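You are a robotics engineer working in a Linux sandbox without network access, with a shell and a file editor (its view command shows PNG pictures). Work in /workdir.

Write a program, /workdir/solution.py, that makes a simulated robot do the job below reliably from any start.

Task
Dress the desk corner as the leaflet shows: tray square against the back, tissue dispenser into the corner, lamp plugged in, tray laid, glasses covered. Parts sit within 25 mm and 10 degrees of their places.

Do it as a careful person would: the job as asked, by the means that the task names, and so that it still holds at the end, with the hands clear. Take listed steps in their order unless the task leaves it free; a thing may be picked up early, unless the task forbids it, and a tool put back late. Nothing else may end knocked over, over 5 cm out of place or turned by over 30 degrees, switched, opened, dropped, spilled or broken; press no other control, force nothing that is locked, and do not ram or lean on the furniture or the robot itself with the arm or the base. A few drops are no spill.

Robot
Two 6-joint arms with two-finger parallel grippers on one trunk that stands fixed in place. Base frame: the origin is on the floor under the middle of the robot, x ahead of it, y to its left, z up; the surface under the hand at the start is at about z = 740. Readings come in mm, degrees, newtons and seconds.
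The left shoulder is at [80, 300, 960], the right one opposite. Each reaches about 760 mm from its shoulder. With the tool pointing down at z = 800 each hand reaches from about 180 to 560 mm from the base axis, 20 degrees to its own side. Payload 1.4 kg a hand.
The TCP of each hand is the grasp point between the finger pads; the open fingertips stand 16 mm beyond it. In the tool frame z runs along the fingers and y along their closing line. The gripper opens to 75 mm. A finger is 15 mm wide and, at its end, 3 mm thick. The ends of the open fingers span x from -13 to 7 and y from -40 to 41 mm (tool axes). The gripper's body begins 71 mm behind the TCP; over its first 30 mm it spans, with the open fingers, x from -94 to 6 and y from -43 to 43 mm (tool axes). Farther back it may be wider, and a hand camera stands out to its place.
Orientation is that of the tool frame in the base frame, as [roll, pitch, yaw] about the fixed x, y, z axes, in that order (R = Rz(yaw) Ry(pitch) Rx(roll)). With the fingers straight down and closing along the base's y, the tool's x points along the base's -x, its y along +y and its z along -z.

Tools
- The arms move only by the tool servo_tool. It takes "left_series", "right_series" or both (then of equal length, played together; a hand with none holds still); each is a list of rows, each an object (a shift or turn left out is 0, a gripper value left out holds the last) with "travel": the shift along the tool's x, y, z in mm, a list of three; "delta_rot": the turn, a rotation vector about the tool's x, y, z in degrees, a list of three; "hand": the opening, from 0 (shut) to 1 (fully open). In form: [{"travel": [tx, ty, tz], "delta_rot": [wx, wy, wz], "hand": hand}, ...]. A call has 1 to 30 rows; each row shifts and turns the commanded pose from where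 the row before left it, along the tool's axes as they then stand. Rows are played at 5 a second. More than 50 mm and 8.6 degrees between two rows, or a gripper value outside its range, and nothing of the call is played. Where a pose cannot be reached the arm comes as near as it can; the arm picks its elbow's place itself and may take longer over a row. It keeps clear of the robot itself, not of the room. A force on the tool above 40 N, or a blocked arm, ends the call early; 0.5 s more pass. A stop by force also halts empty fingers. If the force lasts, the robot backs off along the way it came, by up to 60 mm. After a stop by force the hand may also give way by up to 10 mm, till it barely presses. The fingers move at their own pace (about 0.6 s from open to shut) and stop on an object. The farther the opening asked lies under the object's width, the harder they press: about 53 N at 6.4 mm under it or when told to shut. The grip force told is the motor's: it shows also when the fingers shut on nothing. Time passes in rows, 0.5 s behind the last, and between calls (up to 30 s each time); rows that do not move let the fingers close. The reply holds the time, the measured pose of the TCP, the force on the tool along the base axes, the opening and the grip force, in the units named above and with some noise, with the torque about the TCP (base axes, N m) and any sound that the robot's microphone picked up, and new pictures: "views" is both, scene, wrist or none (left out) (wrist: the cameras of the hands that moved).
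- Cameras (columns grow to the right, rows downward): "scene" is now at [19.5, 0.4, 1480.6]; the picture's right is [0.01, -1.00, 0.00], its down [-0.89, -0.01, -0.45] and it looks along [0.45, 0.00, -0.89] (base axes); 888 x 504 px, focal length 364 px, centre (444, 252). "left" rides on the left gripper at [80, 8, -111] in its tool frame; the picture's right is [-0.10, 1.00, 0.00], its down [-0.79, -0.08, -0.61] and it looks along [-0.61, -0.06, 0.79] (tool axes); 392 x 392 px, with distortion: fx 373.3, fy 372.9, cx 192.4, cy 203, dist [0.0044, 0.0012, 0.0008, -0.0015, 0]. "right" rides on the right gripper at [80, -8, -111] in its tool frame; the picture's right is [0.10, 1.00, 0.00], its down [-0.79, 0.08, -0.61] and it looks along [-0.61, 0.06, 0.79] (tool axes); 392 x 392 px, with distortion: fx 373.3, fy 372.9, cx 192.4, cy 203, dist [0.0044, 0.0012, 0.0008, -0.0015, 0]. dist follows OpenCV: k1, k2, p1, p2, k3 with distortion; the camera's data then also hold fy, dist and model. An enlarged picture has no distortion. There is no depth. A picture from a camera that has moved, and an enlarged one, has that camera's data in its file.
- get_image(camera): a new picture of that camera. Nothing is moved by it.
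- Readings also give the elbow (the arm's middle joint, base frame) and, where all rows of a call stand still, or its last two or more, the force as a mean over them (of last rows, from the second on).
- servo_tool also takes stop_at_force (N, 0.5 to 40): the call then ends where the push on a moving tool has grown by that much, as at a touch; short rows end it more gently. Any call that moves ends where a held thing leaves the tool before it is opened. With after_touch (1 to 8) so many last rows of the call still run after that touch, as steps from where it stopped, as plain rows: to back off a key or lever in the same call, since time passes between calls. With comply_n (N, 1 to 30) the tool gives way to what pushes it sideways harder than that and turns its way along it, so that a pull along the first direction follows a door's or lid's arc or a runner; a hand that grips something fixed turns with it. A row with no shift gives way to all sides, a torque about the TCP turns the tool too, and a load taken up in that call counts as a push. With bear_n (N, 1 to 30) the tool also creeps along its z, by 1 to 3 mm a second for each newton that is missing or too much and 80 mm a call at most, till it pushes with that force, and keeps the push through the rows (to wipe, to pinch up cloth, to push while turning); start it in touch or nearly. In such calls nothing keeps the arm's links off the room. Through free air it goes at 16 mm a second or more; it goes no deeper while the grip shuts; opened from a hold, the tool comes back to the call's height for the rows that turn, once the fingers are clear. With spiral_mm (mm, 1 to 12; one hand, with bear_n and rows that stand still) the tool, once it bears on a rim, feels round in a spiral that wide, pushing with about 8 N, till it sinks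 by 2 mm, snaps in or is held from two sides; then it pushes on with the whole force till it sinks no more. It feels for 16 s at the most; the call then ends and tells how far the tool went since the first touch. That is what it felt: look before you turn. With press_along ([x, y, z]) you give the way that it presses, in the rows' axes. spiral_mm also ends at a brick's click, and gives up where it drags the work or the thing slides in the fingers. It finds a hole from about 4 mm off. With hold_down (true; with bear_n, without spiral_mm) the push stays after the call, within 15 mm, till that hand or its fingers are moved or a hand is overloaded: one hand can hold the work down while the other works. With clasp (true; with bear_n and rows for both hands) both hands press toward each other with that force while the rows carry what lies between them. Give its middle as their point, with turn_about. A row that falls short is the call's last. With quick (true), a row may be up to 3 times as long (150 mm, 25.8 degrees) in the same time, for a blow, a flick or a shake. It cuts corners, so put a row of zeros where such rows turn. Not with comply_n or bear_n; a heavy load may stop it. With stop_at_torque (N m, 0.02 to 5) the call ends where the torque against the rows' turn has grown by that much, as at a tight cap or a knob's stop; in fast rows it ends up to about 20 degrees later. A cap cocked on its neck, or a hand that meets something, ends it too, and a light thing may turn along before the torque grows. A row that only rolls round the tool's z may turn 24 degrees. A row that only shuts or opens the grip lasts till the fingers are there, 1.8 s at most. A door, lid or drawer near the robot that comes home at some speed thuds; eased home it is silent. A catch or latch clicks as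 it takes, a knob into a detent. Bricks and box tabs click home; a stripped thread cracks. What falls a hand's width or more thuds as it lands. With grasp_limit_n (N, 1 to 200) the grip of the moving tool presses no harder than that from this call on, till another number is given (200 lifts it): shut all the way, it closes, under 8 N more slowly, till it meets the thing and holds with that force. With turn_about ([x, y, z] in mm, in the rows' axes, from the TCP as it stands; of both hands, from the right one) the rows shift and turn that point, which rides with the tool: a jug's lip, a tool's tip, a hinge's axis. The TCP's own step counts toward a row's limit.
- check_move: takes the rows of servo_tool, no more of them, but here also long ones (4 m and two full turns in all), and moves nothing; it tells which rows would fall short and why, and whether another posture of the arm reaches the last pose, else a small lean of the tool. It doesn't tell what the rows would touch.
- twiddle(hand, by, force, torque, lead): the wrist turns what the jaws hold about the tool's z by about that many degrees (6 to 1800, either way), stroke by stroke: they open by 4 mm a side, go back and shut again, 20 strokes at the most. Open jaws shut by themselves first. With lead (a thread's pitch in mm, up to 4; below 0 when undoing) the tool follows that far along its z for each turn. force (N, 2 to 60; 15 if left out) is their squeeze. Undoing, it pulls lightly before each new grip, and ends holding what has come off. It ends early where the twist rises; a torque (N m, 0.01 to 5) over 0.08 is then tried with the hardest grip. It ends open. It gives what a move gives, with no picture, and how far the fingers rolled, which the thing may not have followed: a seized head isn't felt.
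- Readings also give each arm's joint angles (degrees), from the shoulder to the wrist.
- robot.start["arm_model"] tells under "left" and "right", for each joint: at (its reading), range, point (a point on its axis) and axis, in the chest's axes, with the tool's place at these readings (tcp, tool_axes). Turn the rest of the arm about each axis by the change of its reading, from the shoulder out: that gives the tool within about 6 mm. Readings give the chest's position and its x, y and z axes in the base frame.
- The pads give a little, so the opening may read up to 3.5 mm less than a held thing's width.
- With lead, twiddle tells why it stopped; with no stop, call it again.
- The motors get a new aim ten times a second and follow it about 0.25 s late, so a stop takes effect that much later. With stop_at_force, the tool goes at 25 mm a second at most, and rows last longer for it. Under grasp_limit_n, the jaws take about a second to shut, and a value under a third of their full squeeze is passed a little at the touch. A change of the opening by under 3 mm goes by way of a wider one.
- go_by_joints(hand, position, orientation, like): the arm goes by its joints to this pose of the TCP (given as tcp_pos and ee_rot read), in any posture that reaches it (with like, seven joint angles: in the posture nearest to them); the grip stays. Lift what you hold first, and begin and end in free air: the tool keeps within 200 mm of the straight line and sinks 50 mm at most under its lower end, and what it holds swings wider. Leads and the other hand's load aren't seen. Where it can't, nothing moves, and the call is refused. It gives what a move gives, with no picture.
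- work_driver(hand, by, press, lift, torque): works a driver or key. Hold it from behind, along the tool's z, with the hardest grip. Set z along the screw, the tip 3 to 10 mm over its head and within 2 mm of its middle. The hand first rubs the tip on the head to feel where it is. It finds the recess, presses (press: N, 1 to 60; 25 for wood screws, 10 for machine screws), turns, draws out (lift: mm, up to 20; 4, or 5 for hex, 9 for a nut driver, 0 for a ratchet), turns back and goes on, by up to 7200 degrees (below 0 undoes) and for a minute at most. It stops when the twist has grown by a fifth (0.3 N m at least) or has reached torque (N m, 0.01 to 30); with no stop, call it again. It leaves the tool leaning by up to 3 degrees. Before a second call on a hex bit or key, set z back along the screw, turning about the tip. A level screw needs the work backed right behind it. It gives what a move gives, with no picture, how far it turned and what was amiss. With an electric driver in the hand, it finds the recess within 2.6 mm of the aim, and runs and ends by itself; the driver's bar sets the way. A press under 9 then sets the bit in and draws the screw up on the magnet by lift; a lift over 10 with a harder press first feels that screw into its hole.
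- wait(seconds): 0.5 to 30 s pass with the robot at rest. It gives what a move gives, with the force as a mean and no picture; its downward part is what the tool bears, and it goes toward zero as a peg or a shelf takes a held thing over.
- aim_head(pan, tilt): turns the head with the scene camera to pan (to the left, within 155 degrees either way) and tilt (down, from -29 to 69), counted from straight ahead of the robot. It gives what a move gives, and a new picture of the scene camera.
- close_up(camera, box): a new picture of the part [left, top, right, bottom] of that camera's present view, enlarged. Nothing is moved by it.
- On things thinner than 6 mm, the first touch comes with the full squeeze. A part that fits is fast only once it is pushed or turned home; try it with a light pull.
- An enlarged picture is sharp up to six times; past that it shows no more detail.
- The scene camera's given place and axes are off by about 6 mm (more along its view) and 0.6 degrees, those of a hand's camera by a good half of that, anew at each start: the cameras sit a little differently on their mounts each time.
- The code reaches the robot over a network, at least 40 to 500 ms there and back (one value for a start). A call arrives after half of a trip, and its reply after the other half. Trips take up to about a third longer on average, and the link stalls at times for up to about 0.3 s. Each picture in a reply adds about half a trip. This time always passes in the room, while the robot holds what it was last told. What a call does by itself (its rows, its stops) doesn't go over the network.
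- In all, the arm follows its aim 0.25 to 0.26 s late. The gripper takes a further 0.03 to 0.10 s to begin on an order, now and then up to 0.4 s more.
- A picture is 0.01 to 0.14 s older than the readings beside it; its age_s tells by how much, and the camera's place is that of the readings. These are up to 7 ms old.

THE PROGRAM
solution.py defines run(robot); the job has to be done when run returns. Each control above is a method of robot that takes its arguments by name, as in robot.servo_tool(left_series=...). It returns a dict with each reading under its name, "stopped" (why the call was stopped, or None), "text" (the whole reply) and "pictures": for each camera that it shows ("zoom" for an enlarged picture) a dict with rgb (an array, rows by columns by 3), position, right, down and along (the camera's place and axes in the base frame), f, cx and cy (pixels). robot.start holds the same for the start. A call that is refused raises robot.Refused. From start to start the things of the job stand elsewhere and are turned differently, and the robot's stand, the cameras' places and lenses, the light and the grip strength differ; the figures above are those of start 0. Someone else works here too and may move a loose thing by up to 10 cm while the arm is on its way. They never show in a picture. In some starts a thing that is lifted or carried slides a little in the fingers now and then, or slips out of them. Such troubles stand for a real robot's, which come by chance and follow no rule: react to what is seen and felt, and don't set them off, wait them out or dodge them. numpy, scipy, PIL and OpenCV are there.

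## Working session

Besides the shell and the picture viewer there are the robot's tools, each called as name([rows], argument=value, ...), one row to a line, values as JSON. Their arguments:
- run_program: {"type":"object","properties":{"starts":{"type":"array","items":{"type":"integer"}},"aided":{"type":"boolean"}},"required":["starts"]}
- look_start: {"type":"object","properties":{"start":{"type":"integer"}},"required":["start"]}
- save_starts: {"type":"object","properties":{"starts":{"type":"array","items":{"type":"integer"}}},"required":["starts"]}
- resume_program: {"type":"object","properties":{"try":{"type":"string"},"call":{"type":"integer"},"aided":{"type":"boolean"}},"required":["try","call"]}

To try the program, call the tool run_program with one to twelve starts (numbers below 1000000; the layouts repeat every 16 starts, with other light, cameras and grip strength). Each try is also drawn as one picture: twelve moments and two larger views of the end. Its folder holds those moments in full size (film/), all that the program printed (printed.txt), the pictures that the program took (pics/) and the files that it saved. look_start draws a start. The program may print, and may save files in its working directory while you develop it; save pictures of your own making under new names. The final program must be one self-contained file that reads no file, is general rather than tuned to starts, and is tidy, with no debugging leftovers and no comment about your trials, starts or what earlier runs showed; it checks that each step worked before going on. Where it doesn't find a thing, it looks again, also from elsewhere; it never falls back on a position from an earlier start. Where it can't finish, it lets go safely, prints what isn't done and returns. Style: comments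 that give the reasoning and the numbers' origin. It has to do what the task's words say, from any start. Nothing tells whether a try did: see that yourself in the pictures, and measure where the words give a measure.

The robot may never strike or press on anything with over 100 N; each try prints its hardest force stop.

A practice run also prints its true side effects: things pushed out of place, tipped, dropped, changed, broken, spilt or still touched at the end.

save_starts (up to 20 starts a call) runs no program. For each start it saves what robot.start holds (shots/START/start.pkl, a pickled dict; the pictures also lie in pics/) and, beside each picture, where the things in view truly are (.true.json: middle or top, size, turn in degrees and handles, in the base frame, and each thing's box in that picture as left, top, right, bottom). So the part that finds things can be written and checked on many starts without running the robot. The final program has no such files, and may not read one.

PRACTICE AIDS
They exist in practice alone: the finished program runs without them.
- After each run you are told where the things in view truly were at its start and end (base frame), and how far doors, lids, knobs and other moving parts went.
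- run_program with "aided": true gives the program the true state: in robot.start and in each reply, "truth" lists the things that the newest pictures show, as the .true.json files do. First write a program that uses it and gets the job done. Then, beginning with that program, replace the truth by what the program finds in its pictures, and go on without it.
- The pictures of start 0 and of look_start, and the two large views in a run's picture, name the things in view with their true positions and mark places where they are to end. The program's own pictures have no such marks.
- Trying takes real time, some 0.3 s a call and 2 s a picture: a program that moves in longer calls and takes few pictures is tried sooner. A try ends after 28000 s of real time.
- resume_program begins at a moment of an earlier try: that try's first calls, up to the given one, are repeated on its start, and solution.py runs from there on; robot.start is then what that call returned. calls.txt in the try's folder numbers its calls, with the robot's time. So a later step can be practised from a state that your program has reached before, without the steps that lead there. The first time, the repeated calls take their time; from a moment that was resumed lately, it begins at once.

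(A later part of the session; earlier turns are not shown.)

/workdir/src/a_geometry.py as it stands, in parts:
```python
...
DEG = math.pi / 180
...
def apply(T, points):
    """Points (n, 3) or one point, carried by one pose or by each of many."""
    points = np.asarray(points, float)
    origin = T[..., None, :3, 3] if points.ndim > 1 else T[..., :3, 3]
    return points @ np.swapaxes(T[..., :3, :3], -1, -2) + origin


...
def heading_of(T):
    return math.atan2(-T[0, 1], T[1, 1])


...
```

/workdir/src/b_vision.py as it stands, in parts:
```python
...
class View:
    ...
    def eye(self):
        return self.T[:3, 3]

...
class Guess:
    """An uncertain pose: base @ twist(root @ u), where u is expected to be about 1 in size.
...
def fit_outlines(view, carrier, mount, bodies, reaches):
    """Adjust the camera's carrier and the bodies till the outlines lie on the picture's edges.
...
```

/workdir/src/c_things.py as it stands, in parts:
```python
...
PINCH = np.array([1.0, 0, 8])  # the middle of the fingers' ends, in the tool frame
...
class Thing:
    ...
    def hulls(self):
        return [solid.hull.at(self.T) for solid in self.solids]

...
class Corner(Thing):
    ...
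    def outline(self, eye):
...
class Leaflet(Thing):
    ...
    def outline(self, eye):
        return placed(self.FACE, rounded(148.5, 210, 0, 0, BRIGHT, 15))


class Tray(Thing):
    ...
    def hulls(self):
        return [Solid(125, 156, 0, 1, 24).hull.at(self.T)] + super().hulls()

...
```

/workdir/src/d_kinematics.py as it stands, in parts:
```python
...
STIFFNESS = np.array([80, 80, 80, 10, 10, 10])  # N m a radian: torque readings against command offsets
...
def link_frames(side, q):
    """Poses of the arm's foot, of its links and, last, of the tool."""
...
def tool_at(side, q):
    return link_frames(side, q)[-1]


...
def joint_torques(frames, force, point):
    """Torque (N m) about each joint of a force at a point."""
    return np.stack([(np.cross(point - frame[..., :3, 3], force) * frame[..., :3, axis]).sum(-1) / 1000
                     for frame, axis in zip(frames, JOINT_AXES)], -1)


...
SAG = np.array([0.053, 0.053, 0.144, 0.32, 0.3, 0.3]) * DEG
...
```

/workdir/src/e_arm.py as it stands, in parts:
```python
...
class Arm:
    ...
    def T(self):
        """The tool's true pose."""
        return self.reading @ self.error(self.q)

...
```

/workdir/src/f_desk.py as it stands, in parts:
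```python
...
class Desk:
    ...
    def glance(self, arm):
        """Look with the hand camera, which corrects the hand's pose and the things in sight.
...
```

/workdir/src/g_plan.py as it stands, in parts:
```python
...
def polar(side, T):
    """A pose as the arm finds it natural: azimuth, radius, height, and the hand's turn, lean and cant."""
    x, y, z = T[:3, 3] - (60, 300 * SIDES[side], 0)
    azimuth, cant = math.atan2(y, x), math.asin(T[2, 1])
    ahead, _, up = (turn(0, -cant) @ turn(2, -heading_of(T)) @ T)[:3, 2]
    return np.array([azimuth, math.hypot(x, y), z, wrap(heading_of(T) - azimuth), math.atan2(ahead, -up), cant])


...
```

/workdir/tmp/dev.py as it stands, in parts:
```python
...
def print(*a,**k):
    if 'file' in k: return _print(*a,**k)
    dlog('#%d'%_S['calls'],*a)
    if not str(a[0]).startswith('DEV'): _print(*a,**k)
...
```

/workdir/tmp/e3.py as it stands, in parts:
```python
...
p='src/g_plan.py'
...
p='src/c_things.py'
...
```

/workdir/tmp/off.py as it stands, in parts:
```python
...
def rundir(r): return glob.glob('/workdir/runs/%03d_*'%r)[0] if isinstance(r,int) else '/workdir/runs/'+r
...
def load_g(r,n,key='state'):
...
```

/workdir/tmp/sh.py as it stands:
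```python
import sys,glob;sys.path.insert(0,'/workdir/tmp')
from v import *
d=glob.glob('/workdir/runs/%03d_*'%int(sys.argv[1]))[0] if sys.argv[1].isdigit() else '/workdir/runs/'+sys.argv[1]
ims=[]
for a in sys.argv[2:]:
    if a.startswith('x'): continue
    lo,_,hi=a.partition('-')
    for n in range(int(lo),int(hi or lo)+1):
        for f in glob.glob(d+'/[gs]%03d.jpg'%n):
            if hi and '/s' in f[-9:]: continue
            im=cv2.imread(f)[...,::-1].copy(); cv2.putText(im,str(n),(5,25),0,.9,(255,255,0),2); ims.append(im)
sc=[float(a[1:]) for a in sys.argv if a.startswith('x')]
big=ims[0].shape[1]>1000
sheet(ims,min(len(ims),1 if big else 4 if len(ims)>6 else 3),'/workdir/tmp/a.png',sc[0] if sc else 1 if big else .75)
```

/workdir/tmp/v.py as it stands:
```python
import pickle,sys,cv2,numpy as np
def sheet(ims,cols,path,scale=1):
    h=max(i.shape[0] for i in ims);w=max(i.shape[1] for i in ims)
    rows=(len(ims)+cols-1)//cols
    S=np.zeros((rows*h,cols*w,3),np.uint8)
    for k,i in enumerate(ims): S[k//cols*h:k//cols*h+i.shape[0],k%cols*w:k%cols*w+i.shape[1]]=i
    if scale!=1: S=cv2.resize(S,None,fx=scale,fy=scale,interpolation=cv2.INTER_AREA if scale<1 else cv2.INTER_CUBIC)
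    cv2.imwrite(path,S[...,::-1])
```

```bash
cd /workdir; for r in runs/021_*; do echo $r; grep -v -E '^#[0-9]+ [gs][0-9]{3} ' $r/dev.txt | cut -c1-150; done
```

```text
runs/021_start0
#46 DEV slide right 31 68 [ -1.  157.5  20. ]
#56 DEV took tray 13.3 [-0.4 -1.3  0. ]
#60 DEV tray [ -1.7 -15.2  -0.    0.    0.    0.4]
#64 DEV tray [ 0.9 -6.7  0.   0.   0.   0.3]
#65 DEV tray [-1.2 -6.8  0.   0.   0.  -0.8]
#76 DEV move left tissue dispenser 3.4 [396.9 326.1 740. ] True 8
#87 DEV took tissue dispenser 28.9 [3.7 0.  0.4]
#97 DEV put tissue dispenser [-0.9 -0.3  0.  -0.1  0.2  0.1]
#110 DEV move left lamp 8.5 [487.5  -9.9 793.5] True 13
#120 DEV took lamp 41.1 [ 0.3  0.2 -0.3]
#134 DEV tips [-1.5 -0.2 -0.2] 0.5 (-1,1,0,-0d tilt90)
#135 DEV tips [0.9 1.2 0.5] 2.5 (-2,1,-0,0d tilt90)
#136 DEV tips [ 2.5  2.3 -0.1] 5.0 (-2,2,-1,0d tilt91)
#137 DEV tips [2.6 1.6 0.6] 3.0 (-2,2,-0,0d tilt90)
#139 DEV tips [ 5.3  1.4 -0.1] 3.0 (-3,1,-0,1d tilt91)
#140 DEV tips [6.5 2.4 0. ] 5.0 (-2,2,-1,1d tilt91)
#141 DEV tips [ 8.   3.8 -0.8] 9.0 (-2,4,-1,1d tilt90)
#142 DEV tips [ 8.6  5.2 -1.7] 13.0 (-2,5,-2,1d tilt90)
#143 REPLY servo_tool heard: snap
#143 DEV tips [11.9  6.  -2.2] 16.0 (-3,6,-3,1d tilt90)
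#144 DEV tips [12.3  6.6 -3.1] 19.0 (-3,6,-4,1d tilt90)
#145 DEV tips [12.   7.8 -3.4] 22.0 (-3,8,-4,1d tilt90)
#146 DEV tips [12.2  8.4 -4.2] 25.0 (-3,8,-5,1d tilt90)
#147 DEV tips [12.5 -0.7  1.3] 0.5 (-2,-1,1,0d tilt90)
#148 DEV tips [12.4 -2.8  1.5] 3.0 (-3,-3,1,-0d tilt90)
#159 DEV move right bottle 0.8 [447.   95.1 744. ] True 5
#169 DEV took bottle 48.1 [-0.8  0.3  0.3]
#179 DEV put bottle [ 1.8 -0.1  1.4  0.2 -0.2 -0. ]
#190 DEV move right bottle 0.4 [ 447.  -114.9  744. ] True 4
#197 DEV took bottle 48.1 [-0.8 -0.4 -0.2]
#208 DEV put bottle [-1.9  0.3 -1.6  0.1  0.3  0. ]
#219 DEV move left remote 6.8 [330.9 555.1 740. ] False 32
#230 DEV took remote 41.6 [-0.2 -0.3  3.4]
#239 DEV put remote [-0.4  0.5  0.2  0.1  0.4 -0.2]
#249 DEV move left remote 0.8 [362.   -9.9 744. ] True 12
#260 DEV took remote 41.6 [-1.5  0.6  0.2]
#271 DEV put remote [ 1.1  0.5  0.1  0.  -0.2  0. ]
#282 DEV move right tumbler 0.1 [331.   95.1 744. ] True 3
#291 DEV took tumbler 52.0 [ 0.2 -0.2 -0.7]
#302 DEV put tumbler [-2.  -1.1  0.4  0.   0.4 -0.2]
#313 DEV slide right 31 16 [127.  -42.7  19.7]
#324 DEV took tray 13.5 [-0.6 -0.4  1.2]
#328 DEV tray [ 1.3 -5.5  0.   0.   0.   0.4]
#329 DEV tray [-1.9 -9.1  0.   0.   0.   1. ]
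#340 DEV move right tumbler 0.0 [ 331.  -114.9  744. ] True 2
#349 DEV took tumbler 52.5 [ 0.5 -0.  -0.5]
#358 DEV put tumbler [-0.5  0.8  0.3 -0.1  0.   0.1]
#369 DEV move right cover 4.3 [330.5  90.2 810.5] True 1
#377 DEV took cover 60.1 [-0.5  0.6 -0.6]
#395 DEV put cover [-0.8  0.5  1.  -0.1  0.2 -0.1]
#407 DEV move right cover 3.9 [ 329.5 -115.4  810.5] True 0
#413 the cover is not where it was
#423 DEV move right cover 3.9 [ 329.5 -115.4  810.5] True 0
#433 DEV took cover 59.3 [-0.6 -0.3  0.4]
#449 DEV put cover [-1.6  0.7  1.6  0.   0.2  0.1]
#460 Not done: []
#460 calls 460 cpu 49
runs/021_start3
#45 DEV slide right 31 2 [127.  -1.  20.]
#56 DEV took tray 13.1 [-0.6 -0.1  0.6]
#60 DEV tray [-3.6  5.6 -0.   0.   0.  -0.2]
#63 DEV tray [-1.1  1.7 -0.   0.   0.   0.2]
#64 DEV tray [-1.8  3.1 -0.   0.   0.   0.1]
#75 DEV move left tissue dispenser 3.6 [446.3 324.1 740. ] True 8
#86 DEV took tissue dispenser 28.8 [-0.6  0.3  0.8]
#96 DEV put tissue dispenser [-1.3  1.8  2.   0.3  0.2 -0.2]
#109 DEV move left lamp 8.0 [536.6 -12.  793.5] True 13
#118 DEV took lamp 41.0 [ 0.1  0.7 -0.4]
#130 DEV tips [-2.7  0.2 -2.6] 0.5 (-3,-2,1,1d tilt90)
#131 DEV tips [-3.   0.9 -3.5] 2.5 (-3,-1,1,1d tilt90)
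#132 DEV tips [-3.4  1.3 -3.7] 5.0 (-3,-1,1,1d tilt90)
#133 DEV tips [-3.4  0.6 -2.1] 3.0 (-3,-1,1,1d tilt90)
#135 DEV tips [0.8 0.8 0.4] 3.0 (-4,-1,0,0d tilt91)
#136 DEV tips [2.3 1.9 0. ] 5.0 (-4,-0,0,0d tilt91)
#145 DEV tips [-0.8  0.6  0.9] 0.5 (-3,-1,0,1d tilt90)
#146 DEV tips [1.2 1.9 0.4] 2.5 (-3,-0,-0,0d tilt91)
#147 DEV tips [ 2.5  2.7 -0.3] 5.0 (-3,0,0,1d tilt91)
#148 DEV tips [2.8 2.1 0.1] 3.0 (-3,-0,-0,0d tilt91)
#150 DEV tips [ 6.3  2.  -0.1] 3.0 (-4,-0,0,1d tilt92)
#151 DEV tips [ 6.9  3.2 -0.5] 5.0 (-3,1,-0,1d tilt91)
#152 DEV tips [ 7.5  4.1 -1.4] 9.0 (-3,2,-2,1d tilt91)
#153 DEV tips [ 7.9  5.4 -2.6] 13.0 (-4,3,-3,1d tilt91)
#154 REPLY servo_tool heard: snap
#154 DEV tips [11.4  5.8 -2.8] 16.0 (-4,3,-3,1d tilt91)
#155 DEV tips [11.1  6.9 -4. ] 19.0 (-5,4,-4,1d tilt91)
#156 REPLY servo_tool stops so far: 1|stopped in row 11 (left hand): the arm was blocked; the commanded pose is now the measured one
#156 the left arm stopped: stopped in row 11 (left hand): the arm was blocked; the commanded pose is now the measured one
#157 REPLY servo_tool stops so far: 1
#158 REPLY servo_tool stops so far: 1
#159 REPLY servo_tool stops so far: 2, the hardest at 40 N|stopped in row 9 (left hand): the force on the tool passed its limit at 40 N (the readings 
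#159      ~~~~^^^^^^^^^^^^^
  File "solution.py", line 1829, in run
    job.work()
    ~~~~~~~~^^
  File "solution.py", line 1823, in work
    self.recover()
    ~~~~~~~~~~~~^^
  File "solution.py", line 1790, in recover
    self.put_away(arm)
    ~~~~~~~~~~~~~^^^^^
  File "solution.py", line 1783, in put_away
    self.set_down(arm, places[k] @ turn(2, turns[k, 0]))
    ~~~~~~~~~~~~~^^^^^^^^^^^^^^^^^^^^^^^^^^^^^^^^^^^^^^^
  File "solution.py", line 1622, in set_down
    self.go(arm, shift(0, 0, LIFT) @ place @ inv(arm.hold))
    ~~~~~~~^^^^^^^^^^^^^^^^^^^^^^^^^^^^^^^^^^^^^^^^^^^^^^^^
  File "solution.py", line 1509, in go
    arm.follow(plan_route(arm, T, self.desk.solids(arm.held)), STEADY if arm.held else BRISK)
    ~~~~~~~~~~^^^^^^^^^^^^^^^^^^^^^^^^^^^^^^^^^^^^^^^^^^^^^^^^^^^^^^^^^^^^^^^^^^^^^^^^^^^^^^^
  File "solution.py", line 1000, in follow
    return self.send(tool_at(self.side, np.vstack([commands, commands[-1]])), width, **options)
           ~~~~~~~~~^^^^^^^^^^^^^^^^^^^^^^^^^^^^^^^^^^^^^^^^^^^^^^^^^^^^^^^^^^^^^^^^^^^^^^^^^^^
  File "solution.py", line 1886, in _send
    try: return _snd(self,poses,*a,**k)
                ~~~~^^^^^^^^^^^^^^^^^^^
  File "solution.py", line 966, in send
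    raise Trouble(f"the {self.side} arm stopped: {reply['stopped'] or 'out of reach'}")
<run_path>.Trouble: the left arm stopped: stopped in row 9 (left hand): the force on the tool passed its limit at 40 N (the readings are from after th

#159 calls 159 cpu 19
```

```bash
cd /workdir; for r in runs/021_*; do echo $r; grep -E 'lam:' $r/dev.txt | grep -E ' g0' | cut -c1-190 | head -14; done; grep -E '^#(4[6-9]|5[0-9]|6[0-9]|7[0-6]|31[0-9]|32[0-9]|33[0-9]|40[0-9]|41[0-9]|42[0-3]) ' runs/021_start0/dev.txt | cut -c1-200
cd tmp; cat > w2.py <<'EOF'
from off import *
from scipy.optimize import least_squares
np.set_printoptions(precision=3)
sets=[]
for r,ns in (('021_start0',range(143,149)),('021_start3',range(154,156)),('021_start3',range(130,134))):
    M=[m for m in pickle.load(open(rundir(r)+'/mov.pkl','rb')) if m['n'] in ns]
    sets.append([(m['side'],m['q'],-(m['c'][-1]-m['q'])*STIFFNESS) for m in M])
def res(s):
    out=[]
    for S in sets:
        P=np.array([apply(tool_at(side,q+s*DEG*tau),(-14,0,25)) for side,q,tau in S]); out.append((P-P.mean(0)).ravel())
    return np.concatenate(out)
f=lambda x:np.array([x[0],x[1],x[2],x[3],x[3],x[3]])
x=least_squares(lambda x:res(f(x)),[.1,.1,.1,.3]).x; print(x,res(f(x)).std(),res(SAG/DEG).std())
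f=lambda x:np.array([x[0],x[0],x[0],x[1],x[1],x[1]])
x=least_squares(lambda x:res(f(x)),[.1,.3]).x; print(x,res(f(x)).std()); print(res(f(x)).reshape(-1,3).round(1)); print([t.round(1) for _,_,t in sets[0]])
EOF
python3 w2.py
```

```text
runs/021_start0
#35 g005 r [ 381.  -34. 1006.] d [-4.6 -7.2 -4.9] [ 1.4  0.7 -4.9] n345 sh0.93 u2.4 des:0.8/0.7/0.4 tra:1.0/1.0/0.4(0,1,-0,0d) tis:0.8/1.0/0.9(0,1,-0,-0d) lam:0.2/0.9/1.0(0,1,-0,-0d tilt90) 
#114 g021 l [236. 475. 820.] d [ 0.1 -2.   2.3] [ 0.1 -0.1  0.1] n230 sh0.94 u2.0 des:0.7/0.9/0.7 tis:0.6/0.9/0.5(2,1,-0,0d) lam:0.6/1.0/1.0(-1,2,-0,0d tilt90)
#116 g022 l [258. 464. 799.] d [ 0.8 -0.1 -0.3] [-0.1 -0.1 -0.2] n162 sh0.86 u1.6 des:0.7/0.9/0.5 tis:-0.1/0.8/0.3(3,-0,0,0d) lam:-0.3/0.9/1.0(-1,2,-0,0d tilt90)
#122 g023 l [282. 455. 813.] d [-0.  -0.2 -0.3] [-0.   0.1  0. ] n142 sh0.90 u0.4 *lam:-0.2/1.0/1.0(0,1,-0,-0d tilt90) des:0.7/0.9/1.0 tis:0.7/1.0/0.3(4,0,0,0d)
#125 g024 l [418.  -8. 832.] d [-0.1 -0.3 -0.2] [ 0.  -0.  -0.1] n33 sh0.82 u0.3 *lam:0.3/0.9/1.0(-2,1,1,0d tilt89) des:1.0/0.7/0.2X tra:-0.3/1.0/0.1(4,-6,0,-0d)
#127 g025 l [451. -13. 832.] d [-0.3 -1.3 -0.5] [-0.1 -0.2 -0. ] n62 sh0.87 u2.0 *lam:0.2/1.0/1.0(-1,1,0,0d tilt90) des:1.0/0.8/0.3 tra:-0.3/1.0/0.1(3,-6,-0,-0d)
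#129 g026 l [458.  -9. 830.] d [ 0.3 -0.5 -0.2] [ 0.1 -0.1  0. ] n66 sh0.91 u1.3 *lam:0.2/1.0/1.0(-2,1,1,0d tilt89) des:1.0/0.9/0.2 tra:-0.3/1.0/0.1(2,-6,-0,-0d)
#133 g027 l [463. -11. 832.] d [ 0.4 -0.1  0.1] [ 0. -0.  0.] n67 sh0.91 u0.7 *lam:0.2/1.0/1.0(-1,1,1,0d tilt90) des:1.0/0.9/0.3 tra:-0.1/1.0/0.1(2,-6,-0,-0d)
#152 g028 l [393. -11. 880.] d [1.3 0.5 2.3] [-0.1  0.   0. ] n195 sh0.93 u3.3 des:0.7/0.9/0.6 tra:0.9/1.0/0.1(0,-6,-0,-0d) lam:0.7/1.0/0.8(-2,0,-0,0d tilt90)
#183 g034 r [381.  57. 897.] d [0.5 0.2 0.5] [ 0.   0.1 -0.2] n200 sh0.97 u1.1 des:1.0/1.0/0.2 tis:0.7/1.0/0.3(1,1,-0,0d) bot:0.6/1.0/1.0(-1,0,0) lam:1.0/1.0/0.2(1,0,-0,-1d tilt90)
#202 g039 r [ 439. -115.  870.] d [-0.4  1.2 -0. ] [-0.3  0.   0. ] n91 sh0.80 u1.7 *bot:-0.4/0.6/0.9X(6,-1,-4 tilt8) des:1.0/0.8/0.2 lam:0.4/0.8/0.3(2,-1,-0,-0d tilt90)
#212 g040 r [ 373. -115.  911.] d [ 0.8 -1.  -0.2] [ 0.1  0.  -0.2] n213 sh0.91 u1.5 des:1.0/0.9/0.4 bot:0.8/1.0/1.0(0,0,0) lam:0.9/0.9/0.6(1,1,-0,-0d tilt90)
#265 g051 l [363. -11. 795.] d [-0.4 -0.4 -0.2] [ 0.1  0.1 -0. ] n50 sh0.90 u0.7 *rem:0.8/0.9/0.8(0,-0,-2,-0d tilt1) bot:0.6/1.0/0.0(-0,1,0) bot:0.6/0.9/0.0(0,0,0) lam:0.8/0.9/0.0(2,-0,-0,0d
#275 g052 l [313.  -9. 847.] d [-0.2  0.   0.7] [-0.1  0.3  0. ] n192 sh0.85 u1.5 des:1.0/0.9/0.3 bot:0.6/1.0/0.0(-0,1,0) lam:0.9/0.8/0.4(0,-0,-0,0d tilt90) rem:0.6/0.8/1.0(-1,-1,0,-0d)
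runs/021_start3
#113 g021 l [265. 450. 820.] d [ 0.2 -2.8  4.2] [ 0.4  0.3 -0.2] n197 sh0.95 u2.7 tis:0.7/0.9/0.5(1,-1,0,-0d) lam:-0.0/1.0/1.0(-2,-1,-0,-0d tilt90) rem:0.6/0.9/0.8(0,-2,1,-1d)
#115 g022 l [267. 450. 799.] d [ 0.7  0.1 -0.5] [0.1 0.1 0. ] n207 sh0.73 u1.4 tis:-0.0/0.8/0.3(2,-2,0,-0d) lam:-0.1/0.7/1.0(-2,-1,-0,-1d tilt90) rem:0.3/0.8/0.6(0,-2,1,-1d)
#120 g023 l [270. 452. 812.] d [-0.1  0.3  0.2] [ 0.   0.1 -0. ] n120 sh0.91 u0.5 *lam:-0.4/1.0/1.0(-1,-1,0,0d tilt90) tis:0.5/1.0/0.4(2,-1,0,-0d) rem:0.5/0.9/0.8(-0,-2,1,-1d)
#123 g024 l [469. -12. 832.] d [-0.2 -0.  -0.1] [-0.  0.  0.] n19 sh0.58 u2.6 *lam:0.2/1.0/1.0(-1,1,3,1d tilt90) des:1.0/0.6/0.2X
#125 g025 l [499. -15. 828.] d [ 1.9 -3.2 -0.1] [ 0.2  0.1 -0.2] n42 sh0.81 u2.6 *lam:0.2/1.0/1.0(-3,-2,2,1d tilt90) des:1.0/0.8/0.2
#127 g026 l [509. -12. 829.] d [-0.  -0.2  0. ] [-0. -0. -0.] n44 sh0.84 u0.3 *lam:0.1/1.0/1.0(-3,-2,1,1d tilt90) des:1.0/0.8/0.2
#129 g027 l [512. -12. 830.] d [ 0.2 -0.2  0.2] [-0. -0. -0.] n46 sh0.85 u0.7 *lam:0.1/1.0/1.0(-3,-2,2,1d tilt90) des:1.0/0.8/0.2
#138 g028 l [502. -12. 830.] d [0.2 1.1 0.9] [-0.1  0.  -0. ] n45 sh0.84 u2.6 *lam:0.2/1.0/1.0(-4,-3,1,-0d tilt90) des:1.0/0.8/0.2
#140 g029 l [509. -12. 829.] d [-0.2 -0.7 -0.4] [ 0.  -0.  -0.1] n45 sh0.93 u2.1 *lam:-0.0/1.0/1.0(-3,-1,1,1d tilt91) des:1.0/0.9/0.2
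#144 g030 l [512. -12. 830.] d [-0.   0.3  0.3] [-0. -0. -0.] n47 sh0.94 u1.1 *lam:0.2/1.0/1.0(-4,-3,1,0d tilt91) des:1.0/0.9/0.2
#46 s008 tra(3,-0,-0,0d) tis(1,1,-0,-0d) bot(1,-1,0) bot(0,-1,0) lam(0,1,-0,1d tilt90) cov(0,0,1) cov(0,1,1) rem(1,0,0,0d) tum(0,-0,0) tum(0,-0,-0)
#46 DEV slide right 31 68 [ -1.  157.5  20. ]
#49 g009 r [ 289. -182.  853.] d [ 0.2 -0.1 -0.2] [-0.   0.   0.2] n53 sh0.96 u0.7 tra:1.0/1.0/0.2(3,0,-0,-0d) tum:1.0/1.0/0.3(0,-0,0)
#51 g010 r [ 306. -184.  806.] d [0.6 0.7 0.7] [-0.1  0.1 -0.1] n27 sh1.00 u1.6 tra:1.0/1.0/0.2(3,-0,-0,-0d)
#56 DEV took tray 13.3 [-0.4 -1.3  0. ]
#60 g011 r [ 365. -158.  762.] d [ 0.1 -0.  -0. ] [ 0. -0. -0.]  *tra:1.0/0.8/0.1X(-3,-1,-1,1d)
#60 DEV tray [ -1.7 -15.2  -0.    0.    0.    0.4]
#64 g012 r [ 380. -163.  764.] d [-0. -0.  0.] [-0.  0.  0.]  *tra:1.0/0.9/0.1X(1,-1,-2,0d tilt1)
#64 DEV tray [ 0.9 -6.7  0.   0.   0.   0.3]
#65 DEV tray [-1.2 -6.8  0.   0.   0.  -0.8]
#69 g013 r [ 343. -175.  860.] d [ 0.3 -0.   0.5] [ 0.1  0.1 -0.1] n46 sh0.89 u1.0 des:-0.0/1.0/0.1 tra:1.0/0.8/0.2(0,-5,-0,-1d)
#76 s014 tra(4,-6,-0,-0d) tis(1,1,-0,-0d) bot(1,-1,0) bot(0,-1,0) lam(0,1,-0,1d tilt90) cov(0,0,1) cov(0,1,1) rem(1,0,0,0d) tum(0,-0,0) tum(0,-0,-0)
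#76 DEV move left tissue dispenser 3.4 [396.9 326.1 740. ] True 8
#313 s059 tra(4,-0,-0,-0d) tis(1,1,-0,-0d) bot(0,1,0) bot(1,0,0) lam(1,-0,-0,-0d tilt90) cov(0,0,1) cov(0,1,1) rem(1,-0,1,-0d) tum(0,0,-0) tum(0,-1,-0)
#313 DEV slide right 31 16 [127.  -42.7  19.7]
#317 g060 r [251.  -4. 847.] d [-0.2  0.7 -0.2] [0.  0.1 0.1] n105 sh0.80 u1.0 tra:1.0/0.9/0.2(5,-0,-0,-0d) tis:0.7/1.0/0.2(0,1,-0,-0d) rem:0.9/0.5/0.2X(1,-0,1,-0d) tum:0.9/0.8/0.7(-0,-0,-0)
#319 g061 r [252.  21. 802.] d [ 0.1 -0.2  0.2] [0.  0.  0.1] n73 sh0.95 u0.7 tra:0.9/1.0/0.2(5,-0,-0,-0d) tis:0.4/0.9/0.2(-0,1,-0,-0d) rem:0.7/0.8/0.1(1,-0,1,-0d) tum:1.0/1.0/0.4(-1,0,-0)
#324 DEV took tray 13.5 [-0.6 -0.4  1.2]
#328 g062 r [249.  36. 764.] d [-1.4  0.3 -1.1] [ 0.  -0.1 -0.2] n28 sh0.68 u2.5 *tra:0.8/0.9/0.1(1,-1,-1,-1d) tum:1.0/0.8/0.3(3,5,-1)
#328 DEV tray [ 1.3 -5.5  0.   0.   0.   0.4]
#329 DEV tray [-1.9 -9.1  0.   0.   0.   1. ]
#333 g063 r [250.  14. 830.] d [-0.7  0.3  0.4] [-0.1 -0.  -0.2] n83 sh0.78 u1.5 tra:1.0/1.0/0.2(1,3,0,0d) tis:0.6/1.0/0.1(0,1,-0,-0d) rem:0.8/0.4/0.2X(-0,4,1,-0d) tum:0.9/0.8/0.6(1,3,-0)
#407 s078 tra(4,-0,0,-0d) tis(1,1,-0,-0d) bot(0,0,0) bot(1,-0,0) lam(1,-0,-0,-0d tilt90) cov(0,0,1) cov(-0,0,-1) rem(-0,-1,1,0d) tum(1,0,-0) tum(0,-0,-0)
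#407 DEV move right cover 3.9 [ 329.5 -115.4  810.5] True 0
#411 g079 r [ 244. -268.  852.] d [-1.2  0.9  1.7] [-0.2 -0.1 -0. ] n64 sh1.00 u2.3 cov:1.0/1.0/1.0(1,-1,1)
#413 g080 r [ 235. -273.  804.] d [0.1 0.  0. ] [ 0. -0.  0.] n64 sh0.00 u0.0 cov:0.1/0.0/1.0X(19,75,1)
#413 the cover is not where it was
#423 s081 tra(4,-0,0,-0d) tis(1,1,-0,-0d) bot(0,0,0) bot(1,-0,0) lam(1,-0,-0,-0d tilt90) cov(0,0,1) cov(-0,0,-1) rem(-0,-1,1,0d) tum(1,0,-0) tum(0,-0,-0)
#423 DEV move right cover 3.9 [ 329.5 -115.4  810.5] True 0
[ 0.162  0.085 -0.018  0.244] 0.38929106539800323 2.3621990869377494
[ 0.212 -0.715] 0.7384332074963457
[[-0.2  0.7 -0.2]
 [ 0.3  0.7 -0.2]
 [ 0.2  0.4  0.4]
 [ 0.6  0.1 -0. ]
 [ 0.2 -0.1  0.1]
 [-0.9 -1.7 -0.1]
 [ 0.5  0.4  0.5]
 [-0.5 -0.4 -0.5]
 [ 0.5 -0.6  2.3]
 [ 0.2 -1.   0.3]
 [-0.3  0.7 -1.9]
 [-0.4  1.  -0.7]]
[array([-4.7,  1.4,  4.4,  2.2,  1.1,  0. ]), array([-5.5,  1.3,  5.6,  2.6,  1.3,  0. ]), array([-6.5,  1.5,  6.3,  3.1,  1.5,  0.1]), array([-7.3,  1.9,  7. ,  3.5,  1.7,  0.1]), array([ 0.1,  0.4,  0.1, -0. , -0. ,  0. ]), array([ 0.4, -0.2, -0.3, -0.4, -0.2,  0. ])]
```

```bash
cd /workdir/tmp; cat >> w2.py <<'EOF'
for f,x0 in ((lambda x:np.array([x[0],x[1],x[1],x[2],x[2],x[2]]),[.1,.1,.3]),(lambda x:np.array([x[0],x[1],x[2],.3,.3,.3]),[.1,.1,.1])):
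    x=least_squares(lambda x:res(f(x)),x0).x; print(x,res(f(x)).std())
def jac(side,q):
    F=link_frames(side,q); return np.array([joint_torques(F,e,F[6][:3,3]) for e in np.eye(3)]).T
np.set_printoptions(precision=1)
for r,ns in (('021_start0',list(range(56,68))+list(range(324,332))),('021_start3',range(56,67))):
    for m in pickle.load(open(rundir(r)+'/mov.pkl','rb')):
        if m['n'] in ns and not m['k']:
            d=m['c'][-1]-m['q']; J=jac(m['side'],m['q']); w=1/np.array([.3,.5,.3,.05,.05,.05])
            print(m['n'],len(m['c']),'dq',d/DEG,'F',np.linalg.lstsq(J[:3],(d*STIFFNESS)[:3],rcond=None)[0],'tcp',tool_at(m['side'],m['q'])[:3,3])
EOF
python3 w2.py | tail -32
cat > s2.py <<'EOF'
from off import *
np.set_printoptions(precision=1)
for r,ns,cx in (('021_start0',(25,26,27),509.5),('021_start3',(25,26,27,28,29,30),559.7)):
  for n in ns:
    d,a,G=load_g(r,n); v,S=d.glance(a); c=d.corner; L=d.lamp
    def sock(eye):
        E=c.outline(eye); return E[(np.abs(E[:,1])<45)&(E[:,2]>30)&(E[:,2]<130)]
    gs=Guess(c.T,[8,8,8,0,0,0],sock,d.hulls(c)); gl=Guess(L.T,[8,8,8,0,0,0],L.outline,d.hulls(L))
    fit_outlines(v,Guess(v.T,np.zeros(6)),np.eye(4),[gs,gl],(6,4,3,2.5))
    t=np.array([x for x in G['truth'] if 'lamp' in x['name']][0]['centre'])
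    print(n,'plate',gs.u[:3]*8,gs.seen,round(gs.share,2),'lamp',gl.u[:3]*8,'rel err x %.1f'%((apply(gl.T,(1.6,0,31))[0]-gs.T[0,3])-(t[0]-cx)), 'plate x err %.1f'%(gs.T[0,3]-cx),'lamp x err %.1f'%(apply(gl.T,(1.6,0,31))[0]-t[0]))
EOF
python3 s2.py
```

```text
 [ 0.6  0.1 -0. ]
 [ 0.2 -0.1  0.1]
 [-0.9 -1.7 -0.1]
 [ 0.5  0.4  0.5]
 [-0.5 -0.4 -0.5]
 [ 0.5 -0.6  2.3]
 [ 0.2 -1.   0.3]
 [-0.3  0.7 -1.9]
 [-0.4  1.  -0.7]]
[array([-4.7,  1.4,  4.4,  2.2,  1.1,  0. ]), array([-5.5,  1.3,  5.6,  2.6,  1.3,  0. ]), array([-6.5,  1.5,  6.3,  3.1,  1.5,  0.1]), array([-7.3,  1.9,  7. ,  3.5,  1.7,  0.1]), array([ 0.1,  0.4,  0.1, -0. , -0. ,  0. ]), array([ 0.4, -0.2, -0.3, -0.4, -0.2,  0. ])]
[ 0.182  0.056 -0.007] 0.40658144925718076
[ 0.158  0.086 -0.033] 0.38991436869991164
57 10 dq [ 0.3  0.7 -0.4  0.2  3.7  0.2] F [ 2.8  2.5 -5.1] tcp [ 364.9 -153.9  763.8]
58 2 dq [ 0.3  1.   0.   1.7  5.6 -0.6] F [ 1.6  1.9 -5.8] tcp [ 363.9 -154.8  763.4]
59 2 dq [ 0.2  1.2  0.3  2.2  5.4 -1.2] F [ 1.   1.3 -6.1] tcp [ 363.6 -155.2  762.4]
61 7 dq [-0.5  0.5 -0.7 -0.6  3.9  0.2] F [ 4.7 -0.2 -4.7] tcp [ 379.1 -159.5  763.8]
62 2 dq [-0.3  0.6 -0.6 -0.6  5.9 -0.1] F [ 4.   0.6 -5. ] tcp [ 379.3 -160.3  764.7]
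63 2 dq [-0.2  0.7  0.  -0.5  5.9 -0.3] F [ 1.7 -0.2 -3.9] tcp [ 379.2 -160.3  764.4]
65 8 dq [-1.4 -0.9 -1.2 -6.8  4.7  3.3] F [ 4.8 -4.   1.7] tcp [ 381.1 -160.2  765.8]
66 7 dq [ 0.1  0.3 -0.2  0.8  1.8  0.5] F [ 1.5  1.1 -2.3] tcp [ 377.3 -154.7  768.4]
325 7 dq [-1.3  0.1  0.3  3.3  0.3  1.2] F [ 3.4 -3.5  0.5] tcp [239.7  37.5 763.9]
326 2 dq [-1.9  0.8  0.3  3.9  0.1  1.4] F [ 6.2 -2.9 -3.3] tcp [239.8  36.6 764.3]
327 2 dq [-2.1  1.   0.4  4.2  0.4  1.5] F [ 7.2 -3.3 -4.2] tcp [240.1  36.  764.6]
329 8 dq [-1.8 -0.4 -0.7 -1.9  3.2 -2.1] F [ 6.6 -1.4  0.3] tcp [244.5  39.7 764.6]
330 5 dq [-0.2 -0.  -0.3  0.9 -0.2 -0.1] F [ 1.3  0.8 -0.6] tcp [241.6  40.7 765.2]
57 9 dq [-0.9  0.7 -0.6 -1.7 -1.7 -1.3] F [ 5.7  1.5 -5.3] tcp [299.3 -12.2 764.5]
58 2 dq [-0.9  0.9 -0.8 -2.3 -3.1 -1.5] F [ 6.4  2.7 -7. ] tcp [300.  -12.9 763. ]
59 2 dq [-0.1  1.  -0.8 -2.8 -3.  -1.6] F [ 4.2  4.2 -7.1] tcp [300.  -12.4 762.1]
61 5 dq [-0.2  0.6 -0.8 -2.6 -3.2 -1.8] F [ 3.8  3.6 -5. ] tcp [299.5 -11.4 763.1]
62 2 dq [-0.3  0.5 -0.6 -3.2 -4.2 -1.7] F [ 3.4  2.4 -4.2] tcp [300.6  -8.8 762.2]
64 9 dq [-1.3  0.2 -0.5 -4.7  2.2 -1. ] F [ 6.  -0.6 -2.6] tcp [302.9 -10.  761.7]
65 6 dq [-0.2  0.3  0.1  0.2 -0.7 -0.1] F [ 0.6 -0.2 -1.3] tcp [300.7 -10.3 761.9]
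25 plate [1.4 0.8 0.4] 43 0.98 lamp [-0.  -0.  -0.1] rel err x -4.2 plate x err 2.9 lamp x err -1.3
26 plate [0.7 0.6 0.2] 45 0.87 lamp [-0.  0. -0.] rel err x -3.9 plate x err 2.1 lamp x err -1.7
27 plate [0.7 0.2 0.3] 47 0.94 lamp [-0.  0. -0.] rel err x -3.6 plate x err 2.2 lamp x err -1.4
25 plate [0.6 0.5 0.2] 40 0.98 lamp [-0.   0.1 -0.1] rel err x -3.7 plate x err 0.9 lamp x err -2.8
26 plate [-0.   0.2 -0. ] 43 0.86 lamp [-0. -0. -0.] rel err x -3.1 plate x err 0.3 lamp x err -2.8
27 plate [0.  0.2 0.2] 46 0.93 lamp [-0.  0. -0.] rel err x -3.1 plate x err 0.4 lamp x err -2.7
28 plate [-0.8 -0.9  0.1] 40 0.88 lamp [-0.  0.  0.] rel err x -3.5 plate x err -0.4 lamp x err -3.9
29 plate [ 0.4  0.9 -0.2] 44 0.95 lamp [-0. -0. -0.] rel err x -3.5 plate x err 0.8 lamp x err -2.7
30 plate [-0.5 -0.5  0. ] 47 0.85 lamp [-0.  0.  0.] rel err x -3.9 plate x err -0.1 lamp x err -4.0
```

```bash
cd /workdir; python3 tmp/sh.py 021_start0 10-13 61-63 80; cd tmp; cat > w3.py <<'EOF'
from off import *
for r,ns in (('021_start0',list(range(53,68))+list(range(321,332))),('021_start3',range(53,67))):
    for m in pickle.load(open(rundir(r)+'/mov.pkl','rb')):
        if m['n'] in ns:
            T=tool_at(m['side'],m['q']); p=polar(m['side'],T); print(m['n'],list(m['k']),apply(T,PINCH),'head lean cant',heading_of(T).__round__(3)*57.3//.1/10,p[4:]/DEG)
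EOF
python3 w3.py
```

```text
53 [] [ 319.6 -182.9  751.5] head lean cant -12.5 [-0.5  1. ]
54 [] [ 321.5 -183.5  751.1] head lean cant -12.8 [0.  1.2]
55 [] [ 319.2 -182.5  751.1] head lean cant -12.5 [-0.1  1. ]
56 ['grasp_limit_n'] [ 320.1 -178.7  751.6] head lean cant -12.7 [-0.4  2.3]
57 [] [ 364.1 -153.   755.8] head lean cant -6.1 [0.9 6. ]
58 [] [ 363.1 -153.9  755.4] head lean cant -6.0 [0.7 5.5]
59 [] [ 362.8 -154.4  754.4] head lean cant -5.8 [0.7 5.3]
60 ['views'] [ 362.7 -154.4  754.4] head lean cant -5.8 [0.7 5.3]
61 [] [ 378.3 -158.3  755.9] head lean cant -6.1 [0.3 7.6]
62 [] [ 378.4 -159.2  756.8] head lean cant -5.7 [0.2 7.2]
63 [] [ 378.3 -159.2  756.5] head lean cant -5.6 [0.2 7.2]
64 ['views'] [ 378.3 -159.2  756.5] head lean cant -5.6 [0.2 7.2]
65 [] [ 380.3 -158.9  757.9] head lean cant -6.9 [0.1 8.9]
66 [] [ 376.4 -153.1  760.6] head lean cant -5.8 [-0.4 10.9]
67 ['grasp_limit_n'] [ 375.5 -157.6  760. ] head lean cant -6.0 [-0.5  9.5]
321 [] [245.2  48.6 755.5] head lean cant 85.9 [24.8  2.9]
322 [] [245.1  48.7 755.3] head lean cant 85.9 [24.8  2.7]
323 [] [244.9  49.  755.4] head lean cant 85.8 [24.7  2.6]
324 ['grasp_limit_n'] [241.2  50.5 755.6] head lean cant 86.3 [24.7  3.2]
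325 [] [239.6  40.  756.2] head lean cant 87.1 [25.3  1.5]
326 [] [239.6  39.1 756.6] head lean cant 86.9 [25.1  2.2]
327 [] [239.9  38.5 756.9] head lean cant 86.8 [25.2  2.7]
328 ['views'] [239.9  38.5 756.9] head lean cant 86.8 [25.2  2.8]
329 [] [244.4  42.4 757. ] head lean cant 87.5 [26.8  1.3]
330 [] [241.5  43.5 757.6] head lean cant 87.6 [27.2  1.4]
331 ['grasp_limit_n'] [242.2  41.4 757.6] head lean cant 87.3 [26.8  1.8]
53 [] [263.7   1.7 753.1] head lean cant 86.9 [0.1 2.1]
54 [] [264.1   2.  753. ] head lean cant 86.9 [0.  2.3]
55 [] [263.6   3.2 753. ] head lean cant 87.1 [0.6 2.1]
56 ['grasp_limit_n'] [269.5   5.1 753.1] head lean cant 87.4 [0.9 0.5]
57 [] [299.4 -13.4 756.5] head lean cant 91.7 [-1.1 -0.1]
58 [] [299.9 -14.  755. ] head lean cant 91.9 [-0.6  0.7]
59 [] [299.9 -13.5 754.1] head lean cant 92.0 [-0.6  0.8]
60 ['views'] [299.9 -13.5 754.1] head lean cant 92.0 [-0.6  0.8]
61 [] [299.4 -12.5 755.1] head lean cant 92.0 [-0.7  0.9]
62 [] [300.4  -9.8 754.2] head lean cant 92.4 [0.1 1.5]
63 ['views'] [300.4  -9.8 754.2] head lean cant 92.4 [0.1 1.5]
64 [] [302.8 -11.  753.7] head lean cant 92.3 [-0.1  0.9]
65 [] [300.6 -11.4 753.9] head lean cant 92.4 [-0.5  0.8]
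66 ['grasp_limit_n'] [299.8 -12.3 753.1] head lean cant 92.4 [-0.4  1.2]
```

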